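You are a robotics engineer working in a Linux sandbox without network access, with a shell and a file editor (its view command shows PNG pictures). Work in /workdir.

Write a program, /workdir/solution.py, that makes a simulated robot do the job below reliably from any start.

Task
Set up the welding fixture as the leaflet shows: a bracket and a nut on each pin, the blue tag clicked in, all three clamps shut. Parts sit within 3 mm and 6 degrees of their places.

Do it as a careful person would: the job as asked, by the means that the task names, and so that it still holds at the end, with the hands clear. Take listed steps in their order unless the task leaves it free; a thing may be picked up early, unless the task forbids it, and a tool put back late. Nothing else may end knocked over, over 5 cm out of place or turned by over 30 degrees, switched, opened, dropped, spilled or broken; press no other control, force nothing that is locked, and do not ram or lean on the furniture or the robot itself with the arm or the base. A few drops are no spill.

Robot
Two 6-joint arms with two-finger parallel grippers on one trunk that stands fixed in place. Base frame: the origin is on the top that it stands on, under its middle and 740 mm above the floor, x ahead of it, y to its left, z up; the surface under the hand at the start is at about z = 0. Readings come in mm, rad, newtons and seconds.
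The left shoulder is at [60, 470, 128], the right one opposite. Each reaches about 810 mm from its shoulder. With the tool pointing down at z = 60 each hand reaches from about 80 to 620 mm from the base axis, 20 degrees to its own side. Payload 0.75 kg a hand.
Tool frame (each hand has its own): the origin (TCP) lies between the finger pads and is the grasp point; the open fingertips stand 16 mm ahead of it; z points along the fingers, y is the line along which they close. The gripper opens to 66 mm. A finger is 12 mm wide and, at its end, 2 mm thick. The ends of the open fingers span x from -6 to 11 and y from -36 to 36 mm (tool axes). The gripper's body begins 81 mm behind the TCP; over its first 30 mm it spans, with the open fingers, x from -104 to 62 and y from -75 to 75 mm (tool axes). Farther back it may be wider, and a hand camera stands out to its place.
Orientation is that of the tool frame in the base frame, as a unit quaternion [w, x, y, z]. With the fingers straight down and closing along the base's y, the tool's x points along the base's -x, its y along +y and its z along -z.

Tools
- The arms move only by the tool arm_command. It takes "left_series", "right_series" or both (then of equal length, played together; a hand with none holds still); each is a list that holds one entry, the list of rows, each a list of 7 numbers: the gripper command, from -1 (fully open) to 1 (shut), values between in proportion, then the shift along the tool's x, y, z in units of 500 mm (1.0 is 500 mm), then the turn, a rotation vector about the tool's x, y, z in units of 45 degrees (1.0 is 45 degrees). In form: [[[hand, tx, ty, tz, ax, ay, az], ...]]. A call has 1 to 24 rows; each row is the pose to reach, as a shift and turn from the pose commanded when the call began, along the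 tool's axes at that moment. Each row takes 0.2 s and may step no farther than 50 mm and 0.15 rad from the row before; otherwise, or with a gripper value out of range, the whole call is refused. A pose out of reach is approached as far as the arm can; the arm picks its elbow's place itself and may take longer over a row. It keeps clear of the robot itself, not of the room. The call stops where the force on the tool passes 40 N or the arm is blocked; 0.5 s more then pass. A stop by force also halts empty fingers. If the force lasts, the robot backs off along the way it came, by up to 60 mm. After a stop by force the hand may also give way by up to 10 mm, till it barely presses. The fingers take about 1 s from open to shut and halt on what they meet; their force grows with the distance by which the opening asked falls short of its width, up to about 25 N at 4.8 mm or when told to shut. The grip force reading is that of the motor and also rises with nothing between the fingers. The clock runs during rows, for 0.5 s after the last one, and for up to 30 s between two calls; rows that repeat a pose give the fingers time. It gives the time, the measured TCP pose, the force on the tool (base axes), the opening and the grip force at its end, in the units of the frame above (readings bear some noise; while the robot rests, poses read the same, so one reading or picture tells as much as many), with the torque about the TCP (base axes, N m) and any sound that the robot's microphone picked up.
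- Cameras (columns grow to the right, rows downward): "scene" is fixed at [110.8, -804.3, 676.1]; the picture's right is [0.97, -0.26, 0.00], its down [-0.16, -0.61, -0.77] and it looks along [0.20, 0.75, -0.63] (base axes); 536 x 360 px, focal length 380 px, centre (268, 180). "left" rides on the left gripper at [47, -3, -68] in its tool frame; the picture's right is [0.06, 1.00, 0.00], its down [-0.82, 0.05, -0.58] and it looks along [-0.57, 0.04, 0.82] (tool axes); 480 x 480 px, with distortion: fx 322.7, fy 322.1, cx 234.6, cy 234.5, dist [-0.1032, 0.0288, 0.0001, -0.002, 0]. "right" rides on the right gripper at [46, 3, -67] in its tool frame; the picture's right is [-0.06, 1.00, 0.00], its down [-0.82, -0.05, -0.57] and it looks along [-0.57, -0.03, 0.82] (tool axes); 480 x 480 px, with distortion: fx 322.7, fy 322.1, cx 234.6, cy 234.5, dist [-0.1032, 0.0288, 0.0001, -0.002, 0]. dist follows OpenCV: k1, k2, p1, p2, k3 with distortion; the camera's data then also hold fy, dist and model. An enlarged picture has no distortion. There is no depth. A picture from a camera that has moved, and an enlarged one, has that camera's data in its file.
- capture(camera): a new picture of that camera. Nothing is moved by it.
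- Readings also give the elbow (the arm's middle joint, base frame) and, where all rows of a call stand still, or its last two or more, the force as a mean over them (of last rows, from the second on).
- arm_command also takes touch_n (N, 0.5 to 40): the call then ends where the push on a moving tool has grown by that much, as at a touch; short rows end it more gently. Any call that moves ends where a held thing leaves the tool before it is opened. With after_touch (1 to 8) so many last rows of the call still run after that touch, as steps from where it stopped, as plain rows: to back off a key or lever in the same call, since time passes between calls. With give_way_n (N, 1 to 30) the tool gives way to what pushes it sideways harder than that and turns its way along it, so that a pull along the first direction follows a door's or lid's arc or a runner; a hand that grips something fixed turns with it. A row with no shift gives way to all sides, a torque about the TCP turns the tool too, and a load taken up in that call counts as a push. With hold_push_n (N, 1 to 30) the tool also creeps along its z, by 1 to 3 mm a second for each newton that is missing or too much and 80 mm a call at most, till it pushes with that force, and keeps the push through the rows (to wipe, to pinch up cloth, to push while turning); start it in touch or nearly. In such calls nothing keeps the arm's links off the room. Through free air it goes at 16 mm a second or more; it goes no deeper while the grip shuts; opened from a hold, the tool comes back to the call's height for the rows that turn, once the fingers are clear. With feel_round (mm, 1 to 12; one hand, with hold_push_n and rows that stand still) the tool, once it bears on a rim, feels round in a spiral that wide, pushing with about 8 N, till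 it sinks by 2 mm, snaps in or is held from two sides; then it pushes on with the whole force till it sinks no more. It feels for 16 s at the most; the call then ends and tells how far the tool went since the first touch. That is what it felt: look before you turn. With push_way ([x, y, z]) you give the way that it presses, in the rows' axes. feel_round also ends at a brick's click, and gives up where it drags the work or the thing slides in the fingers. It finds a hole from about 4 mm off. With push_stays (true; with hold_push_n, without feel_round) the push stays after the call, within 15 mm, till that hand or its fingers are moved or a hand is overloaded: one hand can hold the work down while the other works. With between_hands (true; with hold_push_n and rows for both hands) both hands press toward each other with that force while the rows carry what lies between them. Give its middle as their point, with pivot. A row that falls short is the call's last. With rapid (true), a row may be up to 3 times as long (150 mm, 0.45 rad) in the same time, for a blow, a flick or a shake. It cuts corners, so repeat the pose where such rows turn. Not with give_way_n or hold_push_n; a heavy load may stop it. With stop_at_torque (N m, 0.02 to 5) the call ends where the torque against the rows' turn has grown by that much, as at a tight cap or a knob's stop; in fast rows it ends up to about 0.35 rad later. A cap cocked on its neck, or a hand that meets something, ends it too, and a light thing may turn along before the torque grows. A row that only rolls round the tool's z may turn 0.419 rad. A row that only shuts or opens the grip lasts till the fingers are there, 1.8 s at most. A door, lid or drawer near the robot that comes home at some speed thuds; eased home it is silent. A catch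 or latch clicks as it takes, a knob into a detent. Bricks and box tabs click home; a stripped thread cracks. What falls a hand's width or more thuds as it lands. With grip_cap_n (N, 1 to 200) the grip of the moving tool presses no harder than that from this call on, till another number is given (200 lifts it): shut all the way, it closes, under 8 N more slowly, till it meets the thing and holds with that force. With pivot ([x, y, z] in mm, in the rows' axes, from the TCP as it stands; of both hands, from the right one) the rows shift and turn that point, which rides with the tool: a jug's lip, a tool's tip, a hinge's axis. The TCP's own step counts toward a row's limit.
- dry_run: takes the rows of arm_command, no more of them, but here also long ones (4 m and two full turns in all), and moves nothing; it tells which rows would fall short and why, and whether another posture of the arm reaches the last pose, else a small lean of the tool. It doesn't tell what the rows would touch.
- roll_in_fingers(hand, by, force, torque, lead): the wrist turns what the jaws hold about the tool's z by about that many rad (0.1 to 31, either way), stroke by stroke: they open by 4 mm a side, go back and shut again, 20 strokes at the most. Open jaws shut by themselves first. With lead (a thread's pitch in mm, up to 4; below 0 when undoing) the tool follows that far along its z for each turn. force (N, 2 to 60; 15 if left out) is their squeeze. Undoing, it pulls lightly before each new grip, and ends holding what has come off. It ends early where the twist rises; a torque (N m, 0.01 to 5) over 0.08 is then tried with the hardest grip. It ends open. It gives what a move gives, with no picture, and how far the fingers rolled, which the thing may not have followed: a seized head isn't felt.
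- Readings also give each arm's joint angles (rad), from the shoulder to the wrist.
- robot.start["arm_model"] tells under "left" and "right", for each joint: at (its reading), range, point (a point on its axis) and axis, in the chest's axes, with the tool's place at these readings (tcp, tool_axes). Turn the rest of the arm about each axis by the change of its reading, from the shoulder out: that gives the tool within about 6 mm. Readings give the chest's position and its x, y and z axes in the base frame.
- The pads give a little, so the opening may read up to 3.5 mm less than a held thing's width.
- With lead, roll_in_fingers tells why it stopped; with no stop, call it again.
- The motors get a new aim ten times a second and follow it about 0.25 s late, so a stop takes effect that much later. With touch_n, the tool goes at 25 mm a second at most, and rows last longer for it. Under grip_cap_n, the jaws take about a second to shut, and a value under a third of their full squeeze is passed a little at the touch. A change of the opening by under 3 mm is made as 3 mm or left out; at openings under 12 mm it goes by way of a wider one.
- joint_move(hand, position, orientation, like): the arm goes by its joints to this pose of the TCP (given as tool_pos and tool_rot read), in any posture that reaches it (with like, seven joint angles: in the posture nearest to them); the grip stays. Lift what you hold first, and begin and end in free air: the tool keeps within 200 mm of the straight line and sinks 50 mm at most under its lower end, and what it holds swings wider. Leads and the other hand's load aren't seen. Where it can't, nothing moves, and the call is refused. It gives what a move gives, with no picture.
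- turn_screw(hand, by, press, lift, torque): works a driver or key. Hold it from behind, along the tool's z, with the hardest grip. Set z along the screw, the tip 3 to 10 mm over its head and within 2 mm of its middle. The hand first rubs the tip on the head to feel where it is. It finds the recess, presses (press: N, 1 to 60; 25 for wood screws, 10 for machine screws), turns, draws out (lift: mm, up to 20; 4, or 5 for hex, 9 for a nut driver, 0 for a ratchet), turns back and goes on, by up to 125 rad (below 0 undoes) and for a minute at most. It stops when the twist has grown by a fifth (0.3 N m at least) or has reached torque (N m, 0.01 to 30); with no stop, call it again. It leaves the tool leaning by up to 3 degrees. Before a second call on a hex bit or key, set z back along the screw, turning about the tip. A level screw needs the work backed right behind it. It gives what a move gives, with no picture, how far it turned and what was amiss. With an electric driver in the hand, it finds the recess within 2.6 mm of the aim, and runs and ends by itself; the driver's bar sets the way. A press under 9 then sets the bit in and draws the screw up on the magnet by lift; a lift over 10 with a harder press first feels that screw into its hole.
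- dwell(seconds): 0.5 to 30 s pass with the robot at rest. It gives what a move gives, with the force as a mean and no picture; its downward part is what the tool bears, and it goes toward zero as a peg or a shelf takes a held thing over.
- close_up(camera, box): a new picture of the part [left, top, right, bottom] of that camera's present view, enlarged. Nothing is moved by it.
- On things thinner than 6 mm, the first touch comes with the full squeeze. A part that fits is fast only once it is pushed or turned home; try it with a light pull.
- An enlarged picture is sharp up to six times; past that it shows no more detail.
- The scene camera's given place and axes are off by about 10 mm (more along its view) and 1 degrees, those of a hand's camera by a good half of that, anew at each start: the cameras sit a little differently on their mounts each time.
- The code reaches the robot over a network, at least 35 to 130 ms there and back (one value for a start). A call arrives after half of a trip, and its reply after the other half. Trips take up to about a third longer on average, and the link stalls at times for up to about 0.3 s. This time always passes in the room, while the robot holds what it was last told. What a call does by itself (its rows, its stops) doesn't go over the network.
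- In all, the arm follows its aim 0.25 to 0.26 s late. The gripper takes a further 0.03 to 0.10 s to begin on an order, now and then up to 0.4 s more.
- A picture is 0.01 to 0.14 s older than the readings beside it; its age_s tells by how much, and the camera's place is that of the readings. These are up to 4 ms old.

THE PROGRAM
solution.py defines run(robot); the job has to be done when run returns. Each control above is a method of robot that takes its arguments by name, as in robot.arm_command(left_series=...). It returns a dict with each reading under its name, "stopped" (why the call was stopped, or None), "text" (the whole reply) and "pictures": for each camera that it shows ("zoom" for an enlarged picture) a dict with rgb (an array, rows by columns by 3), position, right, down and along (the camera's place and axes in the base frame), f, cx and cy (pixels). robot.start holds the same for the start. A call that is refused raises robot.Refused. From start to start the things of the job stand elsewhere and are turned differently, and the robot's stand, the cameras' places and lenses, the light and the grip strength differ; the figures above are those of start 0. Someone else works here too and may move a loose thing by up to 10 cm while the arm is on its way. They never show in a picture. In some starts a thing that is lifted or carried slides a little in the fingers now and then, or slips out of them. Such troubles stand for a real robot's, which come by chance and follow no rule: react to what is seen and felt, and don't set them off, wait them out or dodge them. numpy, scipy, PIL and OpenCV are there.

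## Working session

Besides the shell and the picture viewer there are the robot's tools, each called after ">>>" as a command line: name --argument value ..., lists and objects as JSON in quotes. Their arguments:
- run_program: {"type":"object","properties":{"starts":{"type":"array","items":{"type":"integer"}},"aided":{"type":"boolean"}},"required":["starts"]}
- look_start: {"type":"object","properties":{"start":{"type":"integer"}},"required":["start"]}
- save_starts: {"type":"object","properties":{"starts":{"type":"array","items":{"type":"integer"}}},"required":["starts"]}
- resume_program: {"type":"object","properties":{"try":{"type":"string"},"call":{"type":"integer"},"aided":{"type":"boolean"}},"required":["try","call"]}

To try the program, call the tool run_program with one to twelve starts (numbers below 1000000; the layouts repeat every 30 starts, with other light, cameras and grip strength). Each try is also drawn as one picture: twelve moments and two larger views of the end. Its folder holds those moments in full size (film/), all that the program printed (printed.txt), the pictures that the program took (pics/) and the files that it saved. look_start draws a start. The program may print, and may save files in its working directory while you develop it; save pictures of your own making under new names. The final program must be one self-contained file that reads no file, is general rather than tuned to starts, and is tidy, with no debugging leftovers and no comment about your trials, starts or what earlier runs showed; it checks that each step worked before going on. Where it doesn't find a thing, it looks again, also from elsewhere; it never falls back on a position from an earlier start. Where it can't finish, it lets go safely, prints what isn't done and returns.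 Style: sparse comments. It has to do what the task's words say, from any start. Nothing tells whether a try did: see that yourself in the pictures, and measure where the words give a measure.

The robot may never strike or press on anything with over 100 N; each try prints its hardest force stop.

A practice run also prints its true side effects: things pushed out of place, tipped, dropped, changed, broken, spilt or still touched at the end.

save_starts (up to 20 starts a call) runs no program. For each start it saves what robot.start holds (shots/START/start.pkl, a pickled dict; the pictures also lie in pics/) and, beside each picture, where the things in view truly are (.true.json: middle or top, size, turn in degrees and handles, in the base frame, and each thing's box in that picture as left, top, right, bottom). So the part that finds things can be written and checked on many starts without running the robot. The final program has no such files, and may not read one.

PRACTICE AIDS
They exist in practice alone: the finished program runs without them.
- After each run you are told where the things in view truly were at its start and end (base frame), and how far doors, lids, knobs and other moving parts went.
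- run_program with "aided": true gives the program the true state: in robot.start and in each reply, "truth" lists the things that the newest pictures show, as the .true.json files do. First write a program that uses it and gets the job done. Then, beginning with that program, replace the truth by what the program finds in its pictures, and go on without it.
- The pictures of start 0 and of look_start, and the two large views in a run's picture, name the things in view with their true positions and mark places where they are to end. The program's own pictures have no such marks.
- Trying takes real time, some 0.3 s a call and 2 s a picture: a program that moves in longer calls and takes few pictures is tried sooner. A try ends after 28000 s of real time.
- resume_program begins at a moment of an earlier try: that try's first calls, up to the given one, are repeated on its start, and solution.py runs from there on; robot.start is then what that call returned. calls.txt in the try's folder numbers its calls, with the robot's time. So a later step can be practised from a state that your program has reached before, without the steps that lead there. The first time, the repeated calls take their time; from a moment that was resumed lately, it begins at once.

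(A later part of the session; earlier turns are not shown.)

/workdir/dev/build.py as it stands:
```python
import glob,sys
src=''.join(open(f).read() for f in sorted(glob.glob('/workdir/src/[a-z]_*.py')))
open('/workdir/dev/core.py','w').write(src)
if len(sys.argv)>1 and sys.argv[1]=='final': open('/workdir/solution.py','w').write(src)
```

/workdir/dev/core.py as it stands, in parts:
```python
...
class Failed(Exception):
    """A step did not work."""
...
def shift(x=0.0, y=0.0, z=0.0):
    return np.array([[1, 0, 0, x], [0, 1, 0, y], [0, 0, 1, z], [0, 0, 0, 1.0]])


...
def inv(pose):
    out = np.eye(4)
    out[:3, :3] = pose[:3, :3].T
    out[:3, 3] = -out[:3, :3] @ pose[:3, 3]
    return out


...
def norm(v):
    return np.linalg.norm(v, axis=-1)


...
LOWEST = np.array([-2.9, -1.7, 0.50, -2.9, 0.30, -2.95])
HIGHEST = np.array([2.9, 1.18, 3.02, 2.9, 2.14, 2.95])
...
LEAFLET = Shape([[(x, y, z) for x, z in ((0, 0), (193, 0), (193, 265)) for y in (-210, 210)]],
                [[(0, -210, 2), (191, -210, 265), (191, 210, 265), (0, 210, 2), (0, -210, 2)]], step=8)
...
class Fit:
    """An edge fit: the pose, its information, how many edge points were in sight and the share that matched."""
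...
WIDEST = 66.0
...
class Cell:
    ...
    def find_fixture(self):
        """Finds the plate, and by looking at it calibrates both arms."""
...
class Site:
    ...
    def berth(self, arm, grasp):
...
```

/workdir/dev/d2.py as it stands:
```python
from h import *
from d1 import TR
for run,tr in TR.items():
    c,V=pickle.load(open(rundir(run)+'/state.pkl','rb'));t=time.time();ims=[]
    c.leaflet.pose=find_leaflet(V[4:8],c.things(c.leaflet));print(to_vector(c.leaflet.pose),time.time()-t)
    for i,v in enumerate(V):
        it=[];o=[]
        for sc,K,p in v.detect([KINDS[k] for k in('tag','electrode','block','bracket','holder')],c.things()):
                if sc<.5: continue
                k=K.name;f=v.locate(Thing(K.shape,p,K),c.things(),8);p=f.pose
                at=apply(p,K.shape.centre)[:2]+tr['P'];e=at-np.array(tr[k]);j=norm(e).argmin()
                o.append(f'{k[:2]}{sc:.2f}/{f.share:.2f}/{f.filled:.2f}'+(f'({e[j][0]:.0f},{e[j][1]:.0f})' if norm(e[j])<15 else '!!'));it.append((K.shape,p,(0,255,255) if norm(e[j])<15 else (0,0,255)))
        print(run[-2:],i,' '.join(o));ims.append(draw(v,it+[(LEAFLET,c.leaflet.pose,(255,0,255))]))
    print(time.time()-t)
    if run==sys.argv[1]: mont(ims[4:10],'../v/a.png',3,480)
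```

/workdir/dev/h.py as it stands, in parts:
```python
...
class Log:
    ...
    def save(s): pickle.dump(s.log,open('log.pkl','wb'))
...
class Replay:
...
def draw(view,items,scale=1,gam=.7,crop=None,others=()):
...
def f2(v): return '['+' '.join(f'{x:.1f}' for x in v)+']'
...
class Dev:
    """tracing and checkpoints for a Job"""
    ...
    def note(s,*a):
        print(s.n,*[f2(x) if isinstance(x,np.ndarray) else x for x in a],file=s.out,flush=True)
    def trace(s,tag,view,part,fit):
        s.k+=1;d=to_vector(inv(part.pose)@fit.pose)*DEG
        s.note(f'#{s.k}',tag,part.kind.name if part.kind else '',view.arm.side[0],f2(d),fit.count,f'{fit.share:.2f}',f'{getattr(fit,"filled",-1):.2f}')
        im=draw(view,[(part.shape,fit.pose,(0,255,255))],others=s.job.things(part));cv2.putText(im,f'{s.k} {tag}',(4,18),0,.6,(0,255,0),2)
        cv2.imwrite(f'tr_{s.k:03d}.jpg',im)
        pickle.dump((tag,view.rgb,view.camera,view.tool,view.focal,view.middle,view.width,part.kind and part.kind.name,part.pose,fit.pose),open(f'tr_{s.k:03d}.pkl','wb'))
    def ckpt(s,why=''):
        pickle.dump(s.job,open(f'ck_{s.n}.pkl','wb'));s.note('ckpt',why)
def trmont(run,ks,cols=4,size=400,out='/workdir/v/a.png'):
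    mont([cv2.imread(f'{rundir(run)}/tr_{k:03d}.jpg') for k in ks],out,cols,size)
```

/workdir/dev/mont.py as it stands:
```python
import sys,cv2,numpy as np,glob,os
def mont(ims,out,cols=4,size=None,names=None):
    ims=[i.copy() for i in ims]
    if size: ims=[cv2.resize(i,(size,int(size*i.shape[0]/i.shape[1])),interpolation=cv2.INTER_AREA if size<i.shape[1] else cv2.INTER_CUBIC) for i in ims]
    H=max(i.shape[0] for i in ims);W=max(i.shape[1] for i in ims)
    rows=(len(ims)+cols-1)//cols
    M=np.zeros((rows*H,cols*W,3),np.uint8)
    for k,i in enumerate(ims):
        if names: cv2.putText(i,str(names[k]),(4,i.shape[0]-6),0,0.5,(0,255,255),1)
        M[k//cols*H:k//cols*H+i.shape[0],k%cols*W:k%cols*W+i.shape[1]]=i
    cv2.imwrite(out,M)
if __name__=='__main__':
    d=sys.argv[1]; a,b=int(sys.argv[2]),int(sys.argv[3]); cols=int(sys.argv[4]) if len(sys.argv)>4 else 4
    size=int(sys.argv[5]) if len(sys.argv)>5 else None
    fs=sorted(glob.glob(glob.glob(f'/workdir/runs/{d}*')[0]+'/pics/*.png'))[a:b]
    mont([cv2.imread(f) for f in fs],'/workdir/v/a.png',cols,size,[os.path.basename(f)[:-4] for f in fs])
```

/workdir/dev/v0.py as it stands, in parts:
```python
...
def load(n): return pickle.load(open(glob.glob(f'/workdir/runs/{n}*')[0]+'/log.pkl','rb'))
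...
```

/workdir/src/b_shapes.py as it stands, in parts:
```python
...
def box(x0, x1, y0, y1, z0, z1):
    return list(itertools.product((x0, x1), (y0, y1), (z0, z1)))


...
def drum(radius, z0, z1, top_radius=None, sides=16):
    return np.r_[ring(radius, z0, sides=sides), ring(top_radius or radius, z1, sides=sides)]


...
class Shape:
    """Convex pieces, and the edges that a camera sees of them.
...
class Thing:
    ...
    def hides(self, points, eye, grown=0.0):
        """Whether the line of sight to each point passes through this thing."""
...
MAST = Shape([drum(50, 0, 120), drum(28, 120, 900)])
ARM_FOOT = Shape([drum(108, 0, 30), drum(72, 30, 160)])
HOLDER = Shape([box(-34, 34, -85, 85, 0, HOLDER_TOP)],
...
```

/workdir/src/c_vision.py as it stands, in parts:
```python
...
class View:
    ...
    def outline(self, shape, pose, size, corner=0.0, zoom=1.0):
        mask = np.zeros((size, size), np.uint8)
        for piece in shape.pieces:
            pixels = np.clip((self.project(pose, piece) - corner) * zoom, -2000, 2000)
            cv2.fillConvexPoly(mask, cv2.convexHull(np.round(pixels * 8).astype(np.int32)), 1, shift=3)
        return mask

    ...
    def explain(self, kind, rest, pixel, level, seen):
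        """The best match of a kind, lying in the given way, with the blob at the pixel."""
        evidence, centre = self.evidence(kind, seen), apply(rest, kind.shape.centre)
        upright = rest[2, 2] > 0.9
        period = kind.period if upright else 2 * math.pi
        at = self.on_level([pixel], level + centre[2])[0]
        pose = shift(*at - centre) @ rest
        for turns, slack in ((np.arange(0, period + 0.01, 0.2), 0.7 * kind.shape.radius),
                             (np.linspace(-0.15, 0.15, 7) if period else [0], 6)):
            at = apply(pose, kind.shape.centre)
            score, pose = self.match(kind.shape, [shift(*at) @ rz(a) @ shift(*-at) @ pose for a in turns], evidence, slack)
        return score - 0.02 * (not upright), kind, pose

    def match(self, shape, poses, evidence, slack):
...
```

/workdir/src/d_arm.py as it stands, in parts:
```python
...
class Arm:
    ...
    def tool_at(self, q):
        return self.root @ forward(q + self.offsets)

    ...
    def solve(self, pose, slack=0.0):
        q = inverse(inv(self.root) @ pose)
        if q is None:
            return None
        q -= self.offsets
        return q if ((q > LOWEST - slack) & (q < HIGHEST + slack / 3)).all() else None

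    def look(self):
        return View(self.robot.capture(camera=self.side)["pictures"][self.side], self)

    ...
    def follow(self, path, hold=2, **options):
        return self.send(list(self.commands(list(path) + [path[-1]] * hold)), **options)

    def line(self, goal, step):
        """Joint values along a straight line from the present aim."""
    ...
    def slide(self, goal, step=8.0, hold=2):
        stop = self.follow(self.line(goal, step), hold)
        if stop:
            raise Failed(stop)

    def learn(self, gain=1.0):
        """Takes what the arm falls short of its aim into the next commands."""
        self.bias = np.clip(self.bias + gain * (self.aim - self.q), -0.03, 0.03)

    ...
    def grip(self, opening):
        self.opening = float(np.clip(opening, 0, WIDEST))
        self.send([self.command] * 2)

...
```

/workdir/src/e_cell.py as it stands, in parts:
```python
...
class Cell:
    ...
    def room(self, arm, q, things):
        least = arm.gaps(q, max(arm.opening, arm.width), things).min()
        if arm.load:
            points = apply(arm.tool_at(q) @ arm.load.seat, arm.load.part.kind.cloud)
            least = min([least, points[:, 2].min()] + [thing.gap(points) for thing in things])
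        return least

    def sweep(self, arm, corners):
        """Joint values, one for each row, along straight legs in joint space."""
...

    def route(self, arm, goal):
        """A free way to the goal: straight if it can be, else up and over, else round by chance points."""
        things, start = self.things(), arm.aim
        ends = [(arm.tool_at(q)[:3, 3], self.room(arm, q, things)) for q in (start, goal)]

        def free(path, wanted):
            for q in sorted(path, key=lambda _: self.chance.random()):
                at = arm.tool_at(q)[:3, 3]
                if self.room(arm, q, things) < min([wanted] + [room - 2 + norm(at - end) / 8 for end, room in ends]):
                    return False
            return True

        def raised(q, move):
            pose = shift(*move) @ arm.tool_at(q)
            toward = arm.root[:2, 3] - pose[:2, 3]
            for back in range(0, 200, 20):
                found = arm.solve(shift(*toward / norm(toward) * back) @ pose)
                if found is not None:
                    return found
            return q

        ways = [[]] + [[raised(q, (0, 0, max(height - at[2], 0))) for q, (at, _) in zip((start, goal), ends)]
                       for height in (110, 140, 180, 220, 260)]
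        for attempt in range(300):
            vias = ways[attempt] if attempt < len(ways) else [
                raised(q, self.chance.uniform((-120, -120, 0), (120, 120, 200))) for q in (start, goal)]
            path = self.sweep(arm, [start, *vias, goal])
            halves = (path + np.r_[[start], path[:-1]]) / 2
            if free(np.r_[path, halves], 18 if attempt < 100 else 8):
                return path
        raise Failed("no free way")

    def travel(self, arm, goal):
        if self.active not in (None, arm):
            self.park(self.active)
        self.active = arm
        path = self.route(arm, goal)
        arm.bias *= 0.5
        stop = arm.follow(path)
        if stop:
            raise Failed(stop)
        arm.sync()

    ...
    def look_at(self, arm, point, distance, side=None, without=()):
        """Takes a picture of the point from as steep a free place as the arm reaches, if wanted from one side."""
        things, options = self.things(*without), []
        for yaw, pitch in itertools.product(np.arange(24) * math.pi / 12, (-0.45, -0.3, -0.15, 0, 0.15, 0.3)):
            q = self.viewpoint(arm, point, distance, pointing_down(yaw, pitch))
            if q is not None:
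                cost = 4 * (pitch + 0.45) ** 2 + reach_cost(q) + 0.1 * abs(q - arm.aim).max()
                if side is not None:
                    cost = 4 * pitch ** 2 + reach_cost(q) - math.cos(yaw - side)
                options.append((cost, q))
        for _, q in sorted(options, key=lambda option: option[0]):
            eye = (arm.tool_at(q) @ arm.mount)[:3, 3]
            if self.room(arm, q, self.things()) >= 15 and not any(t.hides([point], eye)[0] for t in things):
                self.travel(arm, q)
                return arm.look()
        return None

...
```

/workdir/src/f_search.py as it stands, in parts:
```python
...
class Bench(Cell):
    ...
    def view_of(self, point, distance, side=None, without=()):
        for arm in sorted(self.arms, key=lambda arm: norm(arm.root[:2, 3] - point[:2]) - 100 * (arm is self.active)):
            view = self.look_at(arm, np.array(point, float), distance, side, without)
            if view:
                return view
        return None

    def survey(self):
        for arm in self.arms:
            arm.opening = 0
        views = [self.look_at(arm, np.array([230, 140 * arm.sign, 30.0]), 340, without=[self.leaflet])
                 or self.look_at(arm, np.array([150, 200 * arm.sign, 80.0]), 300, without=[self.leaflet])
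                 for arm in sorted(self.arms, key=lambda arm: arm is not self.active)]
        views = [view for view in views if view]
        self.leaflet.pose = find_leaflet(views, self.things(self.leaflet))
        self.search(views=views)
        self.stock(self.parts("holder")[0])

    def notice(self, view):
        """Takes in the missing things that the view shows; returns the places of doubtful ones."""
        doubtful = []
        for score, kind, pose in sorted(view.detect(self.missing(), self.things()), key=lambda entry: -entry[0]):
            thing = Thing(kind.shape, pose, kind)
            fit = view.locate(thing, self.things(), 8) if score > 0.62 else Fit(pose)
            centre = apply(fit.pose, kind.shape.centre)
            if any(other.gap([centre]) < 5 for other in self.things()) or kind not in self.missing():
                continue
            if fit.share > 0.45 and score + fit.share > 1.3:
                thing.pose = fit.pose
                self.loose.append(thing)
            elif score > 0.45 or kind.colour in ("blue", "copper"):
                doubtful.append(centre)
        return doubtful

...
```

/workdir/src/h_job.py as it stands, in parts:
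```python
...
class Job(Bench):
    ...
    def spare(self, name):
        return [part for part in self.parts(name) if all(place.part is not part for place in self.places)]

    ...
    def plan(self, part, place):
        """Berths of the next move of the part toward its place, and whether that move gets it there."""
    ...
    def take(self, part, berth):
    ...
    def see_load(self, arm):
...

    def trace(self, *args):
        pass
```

```bash
cd /workdir; python3 - <<'E'
s=open('src/e_cell.py').read()
a=s.index('    def route(self');b=s.index('    def travel(self')
s=s[:a]+'''    def route(self, arm, goal):
        """A free way to the goal: straight if it can be, else up and over, else by a detour."""
        things, start = self.things(), arm.aim
        ends = [(arm.tool_at(q)[:3, 3], self.room(arm, q, things)) for q in (start, goal)]

        def free(corners, wanted):
            path = self.sweep(arm, corners)
            path = np.r_[path, (path + np.r_[corners[:1], path[:-1]]) / 2]
            for q in self.chance.permutation(path):
                at = arm.tool_at(q)[:3, 3]
                if self.room(arm, q, things) < min([wanted] + [room - 2 + norm(at - end) / 8 for end, room in ends]):
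                    return False
            return True

        def raised(q, height):
            pose = arm.tool_at(q)
            pose[2, 3] = max(pose[2, 3], height)
            toward = arm.root[:2, 3] - pose[:2, 3]
            found = (arm.solve(shift(*toward / norm(toward) * back) @ pose) for back in range(0, 200, 20))
            return next((q for q in found if q is not None), q)

        for height in (0, 110, 140, 180, 220, 260):
            corners = [start, raised(start, height), raised(goal, height), goal]
            if free(corners, 18):
                return self.sweep(arm, corners)
        return self.sweep(arm, self.detour(start, goal, free))

    def detour(self, start, goal, free):
        """Grows trees of free joint values from both ends until they meet."""
        trees, weights = [[[start]], [[goal]]], np.array([1, 1, 0.7, 0.5, 0.5, 0.25])
        for turn in range(1200):
            own, other, wanted = trees[turn % 2], trees[1 - turn % 2], 15 if turn < 400 else 8
            aim = own[self.chance.integers(len(own))][-1] + self.chance.normal(size=6) * self.chance.uniform(0.02, 0.3) / weights
            aim = np.clip(aim, LOWEST, HIGHEST)
            branch = min(own, key=lambda branch: norm((branch[-1] - aim) * weights))
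            if free([branch[-1], aim], wanted):
                own.append(branch + [aim])
                nearest = min(other, key=lambda branch: norm((branch[-1] - aim) * weights))
                if free([aim, nearest[-1]], wanted):
                    corners = (own[-1] + nearest[::-1])[::-1 if turn % 2 else 1]
                    for i in range(len(corners) - 2, 0, -1):
                        if free([corners[i - 1], corners[i + 1]], wanted):
                            del corners[i]
                    return corners
        raise Failed("no free way")

'''+s[b:]
s=s.replace('''            if self.room(arm, q, self.things()) >= 15 and not any(t.hides([point], eye)[0] for t in things):
''','''            if (self.room(arm, q, self.things() + [Thing(MAST_ZONE, self.mast.pose)]) >= 15
                    and not any(thing.hides([point], eye)[0] for thing in things)):
''')
open('src/e_cell.py','w').write(s)
s=open('src/b_shapes.py').read()
s=s.replace("ARM_FOOT = ","MAST_ZONE = Shape([drum(50, 0, 900), box(-400, 0, -50, 50, 0, 900)])\nARM_FOOT = ")
open('src/b_shapes.py','w').write(s)
s=open('src/c_vision.py').read()
s=s.replace('''        return score - 0.02 * (not upright), kind, pose
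''','''        body = self.outline(kind.shape, pose, len(seen))
        rim = 2 * math.ceil(7 * self.focal[0] / norm(self.eye - at)) + 1
        share = seen[cv2.dilate(body, np.ones((rim, rim))) > 0].sum() / max(cv2.dilate(body, np.ones((rim, rim))).sum(), 1)
        return score / (0.4 + 0.6 * share) - 0.02 * (not upright), kind, pose
''')
open('src/c_vision.py','w').write(s)
s=open('src/f_search.py').read()
s=s.replace('''        for arm in self.arms:
            arm.opening = 0
''','')
s=s.replace('''        for arm in sorted(self.arms, key=lambda arm: norm(arm.root[:2, 3] - point[:2]) - 100 * (arm is self.active)):
''','''        for arm in sorted(self.arms, key=lambda arm: norm(arm.root[:2, 3] - point[:2]) - 100 * (arm is self.active)):
''')
open('src/f_search.py','w').write(s)
E
cd dev; python3 build.py; python3 - <<'E'
from h import *
j,arm,goal=pickle.load(open('r1.pkl','rb'))
for i in range(3):
    t=time.time();p=j.route(arm,goal);print(len(p),time.time()-t)
E
sed -i 's/V\[4:8\]/V[3:7]/' d2.py; python3 d2.py x
```

```text
77 1.9468927383422852
69 1.9702999591827393
79 2.0427801609039307
[270.   -25.     0.     0.     0.     0.03] 0.7083396911621094
t0 0 ho0.53/0.77/1.00(1,-1) bl0.89/1.00/0.99(-0,-1) bl0.91/0.94/1.00(1,-1)
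t0 1 el0.80/0.50/0.52(2,-1) bl0.66/0.92/1.00(1,1)
t0 2 el0.89/0.84/0.75(1,1) el0.68/0.62/0.55(0,-1) ho0.81/1.00/1.00(1,2) bl0.58/0.94/0.69(0,2)
t0 3 ta0.87/0.70/0.98(2,1) ho0.94/1.00/1.00(1,-0) ho0.50/0.20/0.75!! bl0.85/0.89/0.68(-1,1) bl0.77/0.96/0.87(-1,1)
t0 4 ta0.85/0.86/1.00(1,3) bl0.86/0.96/1.00(0,2) ho0.66/1.00/1.00(0,2)
t0 5 ta0.81/0.58/1.00(-0,1) bl0.57/0.50/0.77(2,-0) ho0.81/0.99/1.00(-0,0)
t0 6 br0.87/0.54/1.00(1,-0) br0.74/0.62/0.75(-0,-0)
t0 7 ho0.63/0.29/0.88!! br0.59/0.70/0.69(1,-2)
t0 8 br0.62/0.50/0.86(1,-2) br0.83/0.49/1.00(-1,-0)
t0 9 br0.78/0.53/1.00(0,1) br0.59/0.52/0.70(-0,1)
t0 10 br0.65/0.61/0.77(-1,-0) br0.72/0.55/0.81(-2,1)
16.53536868095398
[250.    10.     0.     0.     0.    -0.03] 0.7260539531707764
27 0 el0.93/0.70/0.82(-1,-0) el0.96/0.73/0.99(1,1) ho0.80/0.68/1.00(0,0)
27 1 el0.90/0.80/0.76(-6,-0)
27 2 ho0.87/0.94/1.00(-4,-2) bl0.87/0.85/0.92(-3,-3) bl0.87/0.83/0.90(-4,-3) ho0.50/0.46/1.00!! ho0.51/0.46/1.00!!
27 3 el0.87/0.68/0.68(-2,-2) el0.58/0.88/0.85(-1,-2) ho0.86/0.72/1.00(-1,-2) bl0.85/0.93/0.82(-1,-2) bl0.77/0.90/0.66(-0,-3) bl0.59/0.78/0.66(0,1)
27 4 el0.70/0.70/0.67(-3,-5) bl0.83/0.87/1.00(-3,-3) bl0.85/0.74/0.97(-3,-3) bl0.72/0.88/0.64(-4,-4)
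27 5 el0.96/0.68/0.98(-1,-4) ho0.58/0.97/1.00(-2,-3) bl0.80/0.92/0.73(-1,-3)
27 6 ta0.54/0.68/0.37(-1,-2) br0.93/0.68/0.98(-0,-1)
27 7 br0.54/0.45/0.99(-1,1) br0.55/0.48/0.71(1,-4)
27 8 br0.67/0.63/1.00(1,-2)
27 9 br0.91/0.76/1.00(-0,-1) br0.61/0.65/0.94(0,2)
27 10 ho0.77/0.26/0.86!!
27 11 br0.76/0.84/1.00(-1,1) br0.79/0.71/0.78(1,0) br0.60/0.68/0.79(1,-0)
18.043342351913452
[230.   -80.     0.     0.     0.     0.05] 0.6630597114562988
23 0 ta0.78/0.73/1.00(-0,-1) bl0.92/0.74/1.00(-1,-1) bl0.62/0.93/0.75(-3,-0)
23 1 ta0.93/0.80/1.00(-2,-0) ho0.58/1.00/1.00(-2,-1) bl0.78/0.91/0.98(-3,-0) bl0.88/0.81/0.78(-3,-1)
23 2 ta0.61/0.59/0.76(-0,-2) ho0.90/1.00/1.00(-1,-1) bl0.75/0.84/0.84(-1,-2) bl0.54/0.80/0.71(-1,-3)
23 3 ho0.50/0.39/1.00!!
23 4 br0.87/0.67/0.99(-3,3)
23 5 br0.50/0.52/0.79(-1,3) br0.70/0.61/0.90(-3,4)
23 6 ho0.54/0.29/0.79!! br0.88/0.67/0.97(-1,2)
23 7 br0.79/0.73/0.98(-1,1)
23 8 br0.86/0.64/0.93(-1,1) br0.72/0.71/0.85(-0,0)
14.121703386306763
```

```bash
cd /workdir; python3 - <<'E'
s=open('src/f_search.py').read()
s=s.replace("if score > 0.62 else Fit(pose)","if score > 0.55 else Fit(pose)").replace("score + fit.share > 1.3:","score + fit.share > 1.25:")
open('src/f_search.py','w').write(s)
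s=open('src/h_job.py').read()
s=s.replace('''    def trace(self, *args):''','''    def put(self, berth):
        arm, load, depth = berth.arm, berth.arm.load, berth.depth
        part = load.part

        def tool(z, xy=(0, 0)):
            return shift(*xy, z) @ berth.pose @ inv(load.seat)

        def reached():
            return (arm.tool @ load.seat)[:3, 3] - berth.pose[:3, 3]

        self.travel(arm, arm.solve(tool(berth.length)))
        self.see_load(arm)
        arm.learn()
        arm.slide(tool(depth + 5))
        print("  over", reached())
        arm.learn()
        if self.trace("over", berth):
            return
        holes = self.chance.normal(size=(300, 2))
        odds, aim, trim = np.ones(len(holes)), np.zeros(2), np.zeros(2)
        for attempt in range(20 if depth else 0):
            if attempt:
                arm.follow(arm.line(tool(depth + 4, aim + trim), 8) * 2, hold=0)
            arm.slide(tool(depth - 6, aim + trim), step=3.5)
            at = reached()
            print("  peck", aim, at - (0, 0, depth))
            if at[2] < depth - 3:
                break
            odds *= np.where(norm(holes - at[:2]) < 0.6, 0.2, 1)
            trim += 0.6 * (aim - at[:2])
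            aim = holes[((norm(holes[:, None] - holes) < 0.7) @ odds).argmax()]
        arm.slide(tool(-4, aim + trim), step=4)
        print("  down", reached())
        if part.kind.name == "tag":
            for push in (10, 16, 22, 28):
                stop = arm.follow(arm.line(tool(-push, aim + trim), 3))
                print("  push", push, reached(), stop, arm.reply[arm.side + "_wrist_force"], arm.reply["text"][-120:])
                if "click" in arm.reply["text"]:
                    break
            arm.slide(tool(1, aim + trim))
        part.pose = arm.tool @ load.seat
        here = arm.tool
        arm.load = None
        arm.grip(part.kind.width + 8)
        arm.slide(shift(*berth.way * berth.length) @ here)
        part.pose, part.depth = berth.pose, depth
        arm.grip(WIDEST)
        view = arm.look()
        fit = view.fit(part.shape, part.pose, self.things(part), (2, 2, 3, 0.05, 0.05, 0.05 if part.kind.period else 1e-4),
                       ranges=(8, 6, 4, 3, 2))
        self.trace("check", view, part, fit)
        part.pose = shift(*(fit.pose - part.pose)[:2, 3]) @ part.pose

    def step(self):
        place = next(place for place in self.places if not place.part)
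        options = []
        for other in self.places:
            if other.kind is place.kind and not other.part:
                options += [(self.plan(part, other), part, other) for part in self.spare(place.kind.name)]
        (pick, put, final, cost), part, place = min(options, key=lambda option: option[0][3])
        print("move", part.kind.name, pick.arm.side, final, round(cost, 2), round(math.degrees(math.acos(-pick.grasp[2, 2]))))
        self.take(part, pick)
        self.put(put)
        if final:
            place.part = part

    def trace(self, *args):''')
open('src/h_job.py','w').write(s)
s=open('dev/h.py').read()
s=s.replace('''    def trace(s,tag,view,part,fit):
''','''    def trace(s,tag,view,part=None,fit=None):
        if tag=='over': s.job.berth=view;s.ckpt('over');return
''')
open('dev/h.py','w').write(s)
E
cd dev; python3 build.py; cat > ../solution.py <<'E'
import sys; sys.path.insert(0,'/workdir/dev')
from h import *
def run(robot):
    D=Dev(robot);j=D.job;V=[]
    n0=Job.notice
    def notice(s,v):
        r=n0(s,v);D.note('notice',v.arm.side,len(s.loose),len(r));V.append(draw(v,[(t.shape,t.pose,(0,255,255)) for t in s.loose]+[(LEAFLET,s.leaflet.pose,(255,0,255))]));return r
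    Job.notice=notice
    try:
        j.find_fixture();D.ckpt('fixture')
        j.survey();D.ckpt('survey')
        for i in range(3):
            j.step();D.ckpt('step')
    finally: D.R.save();mont(V,'survey.jpg',5,320)
E
```

```text
(no output)
```

>>> run_program --starts '[6]'

```text
start 6: the program ran to its end; ended at 311 s after 148 calls; force stops 1, the hardest at 44 N; side effects: none; picture: runs/014_start6/film.png
truly, at the start (base frame, mm): copper electrode middle [417.0, -314.0, 15.0], turned -112.0 degrees; white rest block middle [517.0, -199.0, 21.0], turned -20.0 degrees; bracket blank middle [185.0, 345.0, 17.0], turned 12.0 degrees; weld nut middle [193.0, -165.0, 24.0], turned -98.0 degrees; copper electrode middle [277.0, -473.0, 15.0], turned -159.0 degrees; black locating pin middle [248.0, -209.0, 31.0], turned -98.0 degrees; white rest block middle [47.0, -173.0, 21.0], turned -82.0 degrees; bracket blank middle [388.0, 481.0, 17.0], turned -135.0 degrees; weld nut middle [253.0, -173.0, 24.0], turned -98.0 degrees; copper electrode middle [324.0, -351.0, 15.0], turned 28.0 degrees; black locating pin middle [307.0, -217.0, 31.0], turned -98.0 degrees; white rest block middle [405.0, -220.0, 21.0], turned 117.0 degrees; bracket blank middle [444.0, 205.0, 17.0], turned 84.0 degrees; weld nut middle [312.0, -182.0, 24.0], turned -98.0 degrees; blue data tag middle [407.0, -150.0, 13.0], turned 83.0 degrees; middle red clamp middle [404.0, 50.0, 79.0], turned to 90.0 degrees (shut 0.0, open 90.0)
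truly, at the end (base frame, mm): copper electrode middle [417.0, -314.0, 15.0], turned -112.0 degrees; white rest block middle [517.0, -199.0, 21.0], turned -20.0 degrees; bracket blank middle [185.0, 345.0, 17.0], turned 12.0 degrees; weld nut middle [193.0, -165.0, 24.0], turned -98.0 degrees; copper electrode middle [245.0, 50.0, 23.0], turned -89.0 degrees; white rest block middle [47.0, -173.0, 21.0], turned -82.0 degrees; bracket blank middle [388.0, 481.0, 17.0], turned -135.0 degrees; copper electrode middle [245.0, -50.0, 23.0], turned 73.0 degrees; black locating pin middle [307.0, -217.0, 31.0], turned -98.0 degrees; white rest block middle [405.0, -220.0, 21.0], turned 117.0 degrees; bracket blank middle [444.0, 205.0, 17.0], turned 84.0 degrees; blue data tag middle [183.0, 0.0, 22.0], turned 80.0 degrees; right red clamp middle [404.0, -50.0, 79.0], turned to 90.0 degrees (shut 0.0, open 90.0); pin and nut holder middle [250.0, -191.0, 13.0], turned -98.0 degrees; middle red clamp middle [404.0, 50.0, 79.0], turned to 90.0 degrees (shut 0.0, open 90.0); left red clamp middle [404.0, 150.0, 79.0], turned to 90.0 degrees (shut 0.0, open 90.0)
truly, parts that move: middle red clamp turns from 0 (shut) to 90 (open) degrees: 90 at the start, 90 to 90 on the way, 90 at the end; left red clamp turns from 0 (shut) to 90 (open) degrees: 90 at the start, 90 to 90 on the way, 90 at the end; right red clamp turns from 0 (shut) to 90 (open) degrees: 90 at the start, 90 to 90 on the way, 90 at the end
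```

```bash
cd /workdir; cat runs/014_start6/trace.txt; cd dev; python3 -c "
from h import *
trmont('014',range(1,13))"
```

```text
68 ckpt fixture
73 notice left 2 0
73 notice right 7 0
75 notice left 8 0
78 notice right 10 0
81 notice right 10 0
83 notice right 11 0
85 stock 0.33 0.82
85 ckpt survey
85 move tag right True 0.11 0
87 #1 take tag r [-0.5 2.0 0.0 0.0 -0.1 -0.0] 108 0.87 0.97
89 #2 take tag r [0.0 0.1 0.7 0.0 -0.1 0.0] 108 0.79 1.00
97   grip tag [-0.5 0.7 -1.1 0.0 0.1 -0.2] 22.5
101 #3 load tag r [0.3 -0.3 0.2 -0.5 -0.8 0.0] 75 0.89 -1.00
102   over [-1.0 0.6 14.7]
102 ckpt over
103   peck [0.0 0.0] [0.2 -0.3 -3.6]
104   down [0.7 0.7 -0.5]
105   push 10 [0.7 0.7 -0.7] None [-1.5, -1.3, 18.8] 2.443, -3.491]
chest position: [-0.0, 0.1, 128.0]
chest axes: [[1.0, 0.0, 0.0001], [0.0, 1.0, 0.0], [-0.0001, 0.0, 1.0]]
106   push 16 [0.6 0.8 -1.1] None [-2.3, -4.2, 25.5] 2.443, -3.491]
chest position: [-0.0, 0.1, 128.0]
chest axes: [[1.0, 0.0, 0.0002], [0.0, 1.0, 0.0], [-0.0002, 0.0, 1.0]]
107   push 22 [0.6 1.0 -1.1] None [-2.1, -5.5, 33.4] 2.443, -3.491]
chest position: [-0.0, 0.1, 128.0]
chest axes: [[1.0, 0.0, 0.0002], [0.0, 1.0, 0.0], [-0.0002, 0.0, 1.0]]
108   push 28 [0.7 0.8 -1.1] stopped in row 5 (right hand): the force on the tool passed its limit at 44 N (the readings are from after the stop); the commanded pose is now the measured one [0.2, 0.1, 0.6]  on the tool passed its limit at 44 N (the readings are from after the stop); the commanded pose is now the measured one
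113 #4 check tag r [-1.0 -0.1 0.9 -1.3 1.2 0.0] 72 0.96 -1.00
113 ckpt step
113 move electrode right True 0.07 0
116 #5 take electrode r [3.5 1.6 0.9 -0.0 -0.1 -0.0] 159 0.79 0.79
118 #6 take electrode r [-0.3 0.1 1.0 -0.0 -0.0 -0.0] 159 0.79 0.77
120   grip electrode [0.1 -0.2 0.7 -0.0 0.3 0.1] 29.1
124 #7 load electrode r [0.2 -0.1 0.4 -0.2 -0.5 -0.0] 128 0.89 -1.00
125   over [-0.4 0.1 15.9]
125 ckpt over
126   peck [0.0 0.0] [-0.3 -0.5 -8.6]
127   down [-0.2 -0.0 -1.4]
131 #8 check electrode r [-1.2 1.1 -0.3 0.5 1.6 -0.0] 118 0.76 -1.00
131 ckpt step
131 move electrode right True 0.07 0
134 #9 take electrode r [3.3 0.9 0.4 0.0 -0.1 0.0] 159 0.75 0.80
136 #10 take electrode r [-0.3 0.1 0.9 -0.0 -0.1 0.0] 159 0.72 0.77
138   grip electrode [0.4 -0.9 -0.5 0.3 -0.0 0.2] 29.4
141 #11 load electrode r [0.7 -0.2 0.7 -0.6 -0.6 -0.0] 129 0.88 -1.00
142   over [-0.6 -0.0 14.4]
142 ckpt over
143   peck [0.0 0.0] [-0.4 -0.1 -5.4]
144   down [-0.0 0.3 -1.3]
148 #12 check electrode r [-1.7 1.0 0.2 -0.3 2.3 -0.0] 118 0.84 -1.00
148 ckpt step
```

View /workdir/v/a.png

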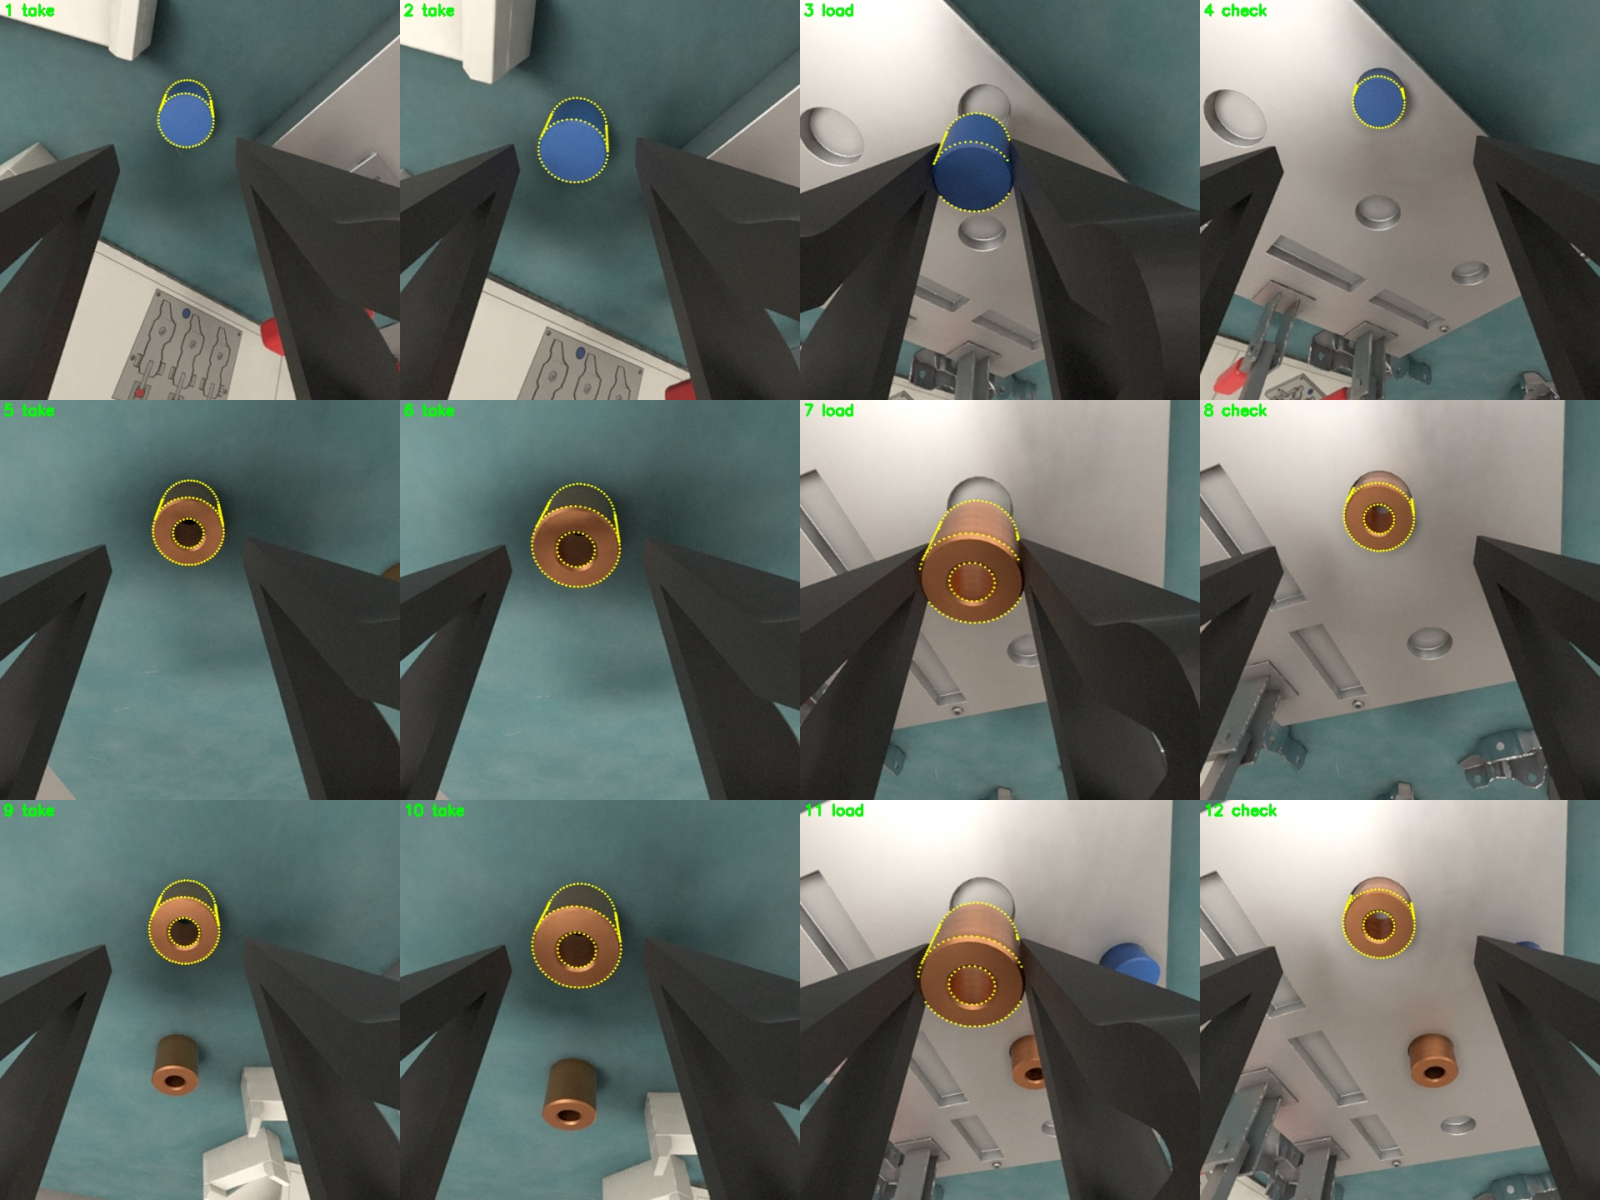

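```bash
cd /workdir/dev; python3 - <<'E'
from h import *
L=Replay('014').log
for i in range(97,113):
    n,k,r=L[i]
    print(i,n,r.get('right_wrist_force'),[x for x in r if not x.startswith(('left','right','chest'))],[l for l in r['text'].split('\n') if 'sound' in l.lower() or 'click' in l.lower()])
print(L[104][2]['text'])
E
```

```text
97 arm_command [3.0, 1.9, 6.6] ['stopped', 'text', 'time', 'pictures'] []
98 arm_command [0.3, -0.6, -4.8] ['stopped', 'text', 'time', 'pictures'] []
99 arm_command [0.4, 3.1, 2.1] ['stopped', 'text', 'time', 'pictures'] []
100 arm_command [1.2, 3.5, 4.3] ['stopped', 'text', 'time', 'pictures'] []
101 capture None ['stopped', 'text', 'taken', 'pictures'] []
102 arm_command [-0.2, 2.8, 3.8] ['stopped', 'text', 'time', 'pictures'] []
103 arm_command [-0.6, -1.7, 4.4] ['stopped', 'text', 'time', 'pictures'] []
104 arm_command [-0.3, 2.9, 10.5] ['stopped', 'text', 'time', 'pictures'] []
105 arm_command [-1.5, -1.3, 18.8] ['stopped', 'text', 'time', 'pictures'] []
106 arm_command [-2.3, -4.2, 25.5] ['stopped', 'text', 'time', 'pictures'] []
107 arm_command [-2.1, -5.5, 33.4] ['stopped', 'text', 'time', 'pictures'] []
108 arm_command [0.2, 0.1, 0.6] ['stopped', 'text', 'time', 'stops so far', 'stopped in row 5 (right hand)', 'pictures'] []
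109 arm_command [-1.6, -8.8, -3.3] ['stopped', 'text', 'time', 'stops so far', 'pictures'] []
110 arm_command [0.2, -0.6, -0.2] ['stopped', 'text', 'time', 'stops so far', 'pictures'] []
111 arm_command [-0.8, -1.6, -5.7] ['stopped', 'text', 'time', 'stops so far', 'pictures'] []
112 arm_command [-0.7, -2.4, -5.2] ['stopped', 'text', 'time', 'stops so far', 'pictures'] []
time: 235.0
left_tool_pos: [269.7, 451.5, 277.4]
left_tool_rot: [0.003, -0.003, 1.0, 0.002]
left_wrist_force: [1.1, 0.2, -0.2]
left_mean force: [1.36, -0.18, 0.41]
left_ft_torque: [0.04, 0.03, 0.04]
left_gripper_width: 66.0
left_gripper_force: 0.0
left_joint angles: [0.093, -0.478, 0.0, 1.862, -0.005, 1.752, 0.096]
left_elbow: [-24.9, 478.0, 422.0]
right_tool_pos: [185.2, 5.3, 34.8]
right_tool_rot: [0.01, -0.375, 0.927, -0.003]
right_wrist_force: [-0.3, 2.9, 10.5]
right_mean force: [0.93, 3.84, 9.78]
right_ft_torque: [-0.3, 0.09, 0.0]
right_gripper_width: 22.5
right_gripper_force: 27.3
right_joint angles: [1.321, 0.572, 0.0, 1.386, -0.021, 1.178, 0.562]
right_elbow: [112.0, -263.9, 348.1]
right joints allow a turn about the tool's z of: [2.443, -3.491]
chest position: [-0.0, 0.1, 128.0]
chest axes: [[1.0, 0.0, 0.0001], [0.0, 1.0, 0.0], [-0.0001, 0.0, 1.0]]
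```

```bash
cd /workdir/dev; python3 - <<'E'
from h import *
import collections
L=Replay('014').log
c=collections.defaultdict(list)
for i,(n,k,r) in enumerate(L):
    for l in r['text'].split('\n'): c[l.split(':')[0][:60]].append(i)
for k,v in c.items(): print(k,len(v),v[:5])
print(L[108][2]['text'][-600:])
v=L[113][2]['pictures']['right']['rgb']
a=[cv2.resize(L[i][2]['pictures']['right']['rgb'][y:y+130,x:x+130,::-1],None,fx=4,fy=4,interpolation=cv2.INTER_CUBIC) for i,x,y in((101,155,80),(113,150,55),(124,350,120) if 0 else (141,350,130))]
cv2.imwrite('../v/a.png',np.hstack(a))
E
cat /workdir/runs/014_start6/printed.txt | head; ls /workdir/runs/014_start6/film
```

```text
time 104 [0, 1, 2, 3, 4]
left_tool_pos 104 [0, 1, 2, 3, 4]
left_tool_rot 104 [0, 1, 2, 3, 4]
left_wrist_force 104 [0, 1, 2, 3, 4]
left_ft_torque 104 [0, 1, 2, 3, 4]
left_gripper_width 104 [0, 1, 2, 3, 4]
left_gripper_force 104 [0, 1, 2, 3, 4]
left_joint angles 104 [0, 1, 2, 3, 4]
left_elbow 104 [0, 1, 2, 3, 4]
right_tool_pos 104 [0, 1, 2, 3, 4]
right_tool_rot 104 [0, 1, 2, 3, 4]
right_wrist_force 104 [0, 1, 2, 3, 4]
right_ft_torque 104 [0, 1, 2, 3, 4]
right_gripper_width 104 [0, 1, 2, 3, 4]
right_gripper_force 104 [0, 1, 2, 3, 4]
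right_joint angles 104 [0, 1, 2, 3, 4]
right_elbow 104 [0, 1, 2, 3, 4]
chest position 104 [0, 1, 2, 3, 4]
chest axes 104 [0, 1, 2, 3, 4]
left_mean force 80 [2, 4, 5, 7, 9]
right_mean force 80 [2, 4, 5, 7, 9]
left joints allow a turn about the tool's z of 24 [2, 10, 12, 14, 16]
right joints allow a turn about the tool's z of 76 [4, 5, 7, 9, 43]
taken 45 [6, 8, 11, 13, 15]
stops so far 32 [108, 109, 110, 111, 112]
stopped in row 5 (right hand) 1 [108]
.6]
right_mean force: [-4.24, -13.49, 37.12]
right_ft_torque: [-0.06, -0.05, 0.0]
right_gripper_width: 22.5
right_gripper_force: 28.1
right_joint angles: [1.321, 0.564, 0.0, 1.405, -0.019, 1.154, 0.562]
right_elbow: [111.9, -265.9, 350.1]
right joints allow a turn about the tool's z of: [2.443, -3.491]
chest position: [-0.0, 0.1, 128.0]
chest axes: [[1.0, 0.0, 0.0], [0.0, 1.0, 0.0], [0.0, 0.0, 1.0]]
stops so far: 1, the hardest at 44 N
stopped in row 5 (right hand): the force on the tool passed its limit at 44 N (the readings are from after the stop); the commanded pose is now the measured one
00_0s.png
01_18s.png
02_41s.png
03_59s.png
04_79s.png
05_104s.png
06_125s.png
07_154s.png
08_188s.png
09_223s.png
10_267s.png
11_311s.png
```

View /workdir/v/a.png

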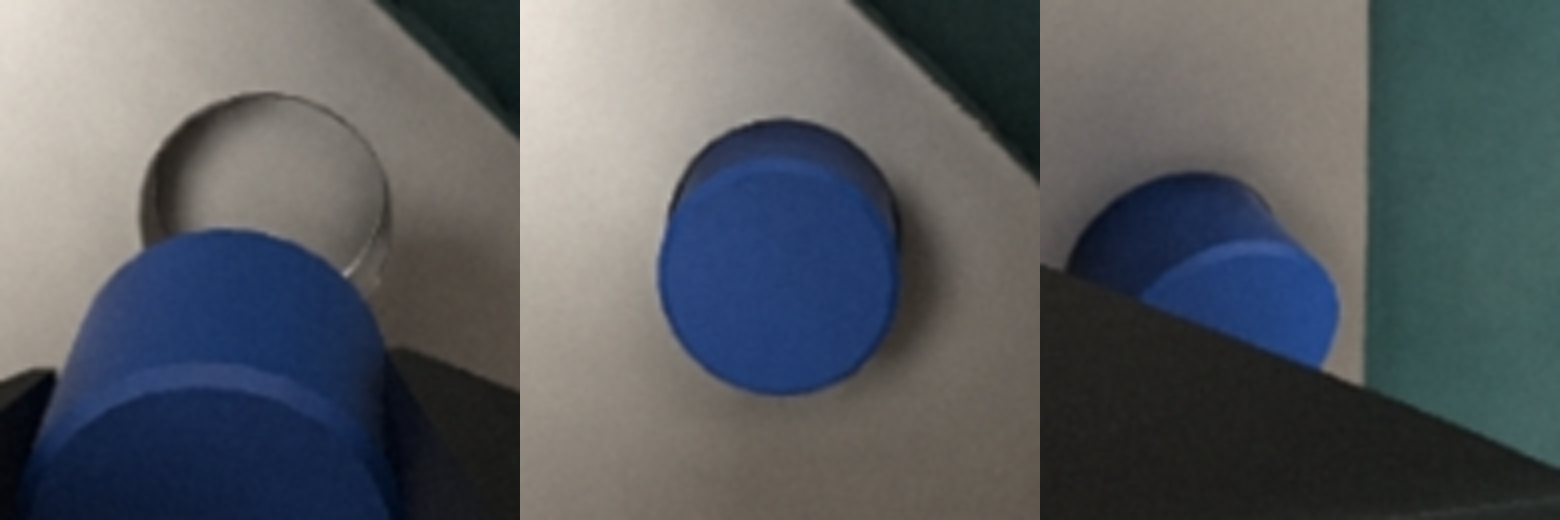

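View /workdir/runs/014_start6/film.png

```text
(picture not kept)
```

```bash
cd /workdir/dev; cat > ../solution.py <<'E'
import sys; sys.path.insert(0,'/workdir/dev')
from h import *
def run(robot):
    D=Dev(robot,('014',102));j=D.job;b=j.berth;arm=b.arm;load=arm.load
    tool=lambda z: shift(z=z)@b.pose@inv(load.seat)
    def go(z,step=3):
        st=arm.follow(arm.line(tool(z),step),hold=3)
        print(z,f2((arm.tool@load.seat)[:3,3]-b.pose[:3,3]),f2(arm.reply['right_mean force']),st,arm.width,[k for k in arm.reply if not k.startswith(('left','right','chest','time','text','stopped','pictures'))])
    for z in (12,9,7,5,3,1,14,-1,14,-4,14,-8,6,10,14,-16,6,10,14,-20,6,10,14): go(z)
    D.R.save()
E
```

```text
(no output)
```

>>> resume_program --try "014_start6" --call 102

```text
start 6: the program ran to its end; ended at 279 s after 23 calls; force stops 0; side effects: fix tag is still touched; picture: runs/015_start6/film.png
truly, at the start (base frame, mm): copper electrode middle [417.0, -314.0, 15.0], turned -112.0 degrees; white rest block middle [517.0, -199.0, 21.0], turned -20.0 degrees; bracket blank middle [185.0, 345.0, 17.0], turned 12.0 degrees; weld nut middle [193.0, -165.0, 24.0], turned -98.0 degrees; copper electrode middle [277.0, -473.0, 15.0], turned -159.0 degrees; black locating pin middle [248.0, -209.0, 31.0], turned -98.0 degrees; white rest block middle [47.0, -173.0, 21.0], turned -82.0 degrees; bracket blank middle [388.0, 481.0, 17.0], turned -135.0 degrees; weld nut middle [253.0, -173.0, 24.0], turned -98.0 degrees; copper electrode middle [324.0, -351.0, 15.0], turned 28.0 degrees; black locating pin middle [307.0, -217.0, 31.0], turned -98.0 degrees; white rest block middle [405.0, -220.0, 21.0], turned 117.0 degrees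; bracket blank middle [444.0, 205.0, 17.0], turned 84.0 degrees; weld nut middle [312.0, -182.0, 24.0], turned -98.0 degrees; blue data tag middle [407.0, -150.0, 13.0], turned 83.0 degrees; middle red clamp middle [404.0, 50.0, 79.0], turned to 90.0 degrees (shut 0.0, open 90.0)
truly, at the end (base frame, mm): copper electrode middle [417.0, -314.0, 15.0], turned -112.0 degrees; white rest block middle [517.0, -199.0, 21.0], turned -20.0 degrees; bracket blank middle [185.0, 345.0, 17.0], turned 12.0 degrees; copper electrode middle [277.0, -473.0, 15.0], turned -159.0 degrees; black locating pin middle [248.0, -209.0, 31.0], turned -98.0 degrees; white rest block middle [47.0, -173.0, 21.0], turned -82.0 degrees; bracket blank middle [388.0, 481.0, 17.0], turned -135.0 degrees; weld nut middle [253.0, -173.0, 24.0], turned -98.0 degrees; copper electrode middle [324.0, -351.0, 15.0], turned 28.0 degrees; black locating pin middle [307.0, -217.0, 31.0], turned -98.0 degrees; white rest block middle [405.0, -220.0, 21.0], turned 117.0 degrees; bracket blank middle [444.0, 205.0, 17.0], turned 84.0 degrees; weld nut middle [312.0, -182.0, 24.0], turned -98.0 degrees; blue data tag middle [183.0, -1.0, 36.0], turned 81.0 degrees; pin and nut holder middle [250.0, -191.0, 13.0], turned -98.0 degrees; middle red clamp middle [404.0, 50.0, 79.0], turned to 90.0 degrees (shut 0.0, open 90.0)
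truly, parts that move: middle red clamp turns from 0 (shut) to 90 (open) degrees: 90 at the start, 90 to 90 on the way, 90 at the end; right red clamp turns from 0 (shut) to 90 (open) degrees: 90 at the start, 90 to 90 on the way, 90 at the end; left red clamp turns from 0 (shut) to 90 (open) degrees: 90 at the start, 90 to 90 on the way, 90 at the end
12 [0.7 -0.4 10.1] [-0.5 -0.5 2.4] None 22.5 []
9 [0.2 -0.9 7.2] [-0.8 -1.3 3.2] None 22.5 []
7 [0.5 -0.5 6.1] [-0.5 1.4 3.4] None 22.5 []
5 [0.5 -0.3 4.0] [-0.4 0.9 3.2] None 22.5 []
3 [0.6 -0.5 2.4] [0.6 3.4 3.2] None 22.5 []
1 [0.8 -0.1 0.6] [0.2 3.0 3.3] None 22.5 []
14 [1.0 -0.3 14.5] [-0.0 -0.2 -4.7] None 22.5 []
-1 [0.9 0.7 -0.4] [0.2 2.0 7.0] None 22.5 []
14 [0.6 -0.5 14.0] [-0.4 -1.5 -5.4] None 22.5 []
-4 [1.1 0.6 -0.5] [0.1 2.5 11.3] None 22.5 []
14 [0.9 -0.4 13.9] [-0.3 -0.5 -5.6] None 22.5 []
-8 [0.7 0.5 -1.2] [0.1 2.3 18.0] None 22.5 []
6 [1.0 -0.0 5.5] [-0.4 -1.8 -5.8] None 22.5 []
10 [0.7 -0.5 10.3] [-0.5 -2.1 -5.7] None 22.5 []
14 [1.1 0.3 14.2] [-0.8 -2.0 -5.6] None 22.5 []
-16 [0.9 1.1 -1.0] [-1.9 -1.9 25.4] None 22.5 []
6 [0.6 -0.0 5.0] [-0.5 -1.4 -6.1] None 22.5 []
10 [0.9 -0.4 10.0] [-0.7 -1.0 -5.5] None 22.5 []
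14 [0.8 -0.7 13.7] [-0.7 -2.2 -5.6] None 22.5 []
-20 [0.9 0.7 -1.1] [-1.8 -4.9 30.8] None 22.5 []
6 [0.9 -0.2 6.2] [-0.1 -1.5 -5.8] None 22.5 []
10 [1.0 -0.4 9.3] [-0.5 -2.0 -5.8] None 22.5 []
14 [0.8 -0.4 14.1] [-0.3 -1.9 -5.7] None 22.5 []
```

```bash
cd /workdir; ls runs/003_start1 runs/003_start1/pics pics | head -70
```

```text
pics:

runs/003_start1:
calls.txt
film
film.png
pics
printed.txt
solution.py

runs/003_start1/pics:
000_left.json
000_left.png
000_right.json
000_right.png
000_scene.json
000_scene.png
001_zoom.json
001_zoom.png
002_zoom.json
002_zoom.png
003_zoom.json
003_zoom.png
004_zoom.json
004_zoom.png
005_zoom.json
005_zoom.png
006_zoom.json
006_zoom.png
007_zoom.json
007_zoom.png
008_zoom.json
008_zoom.png
```

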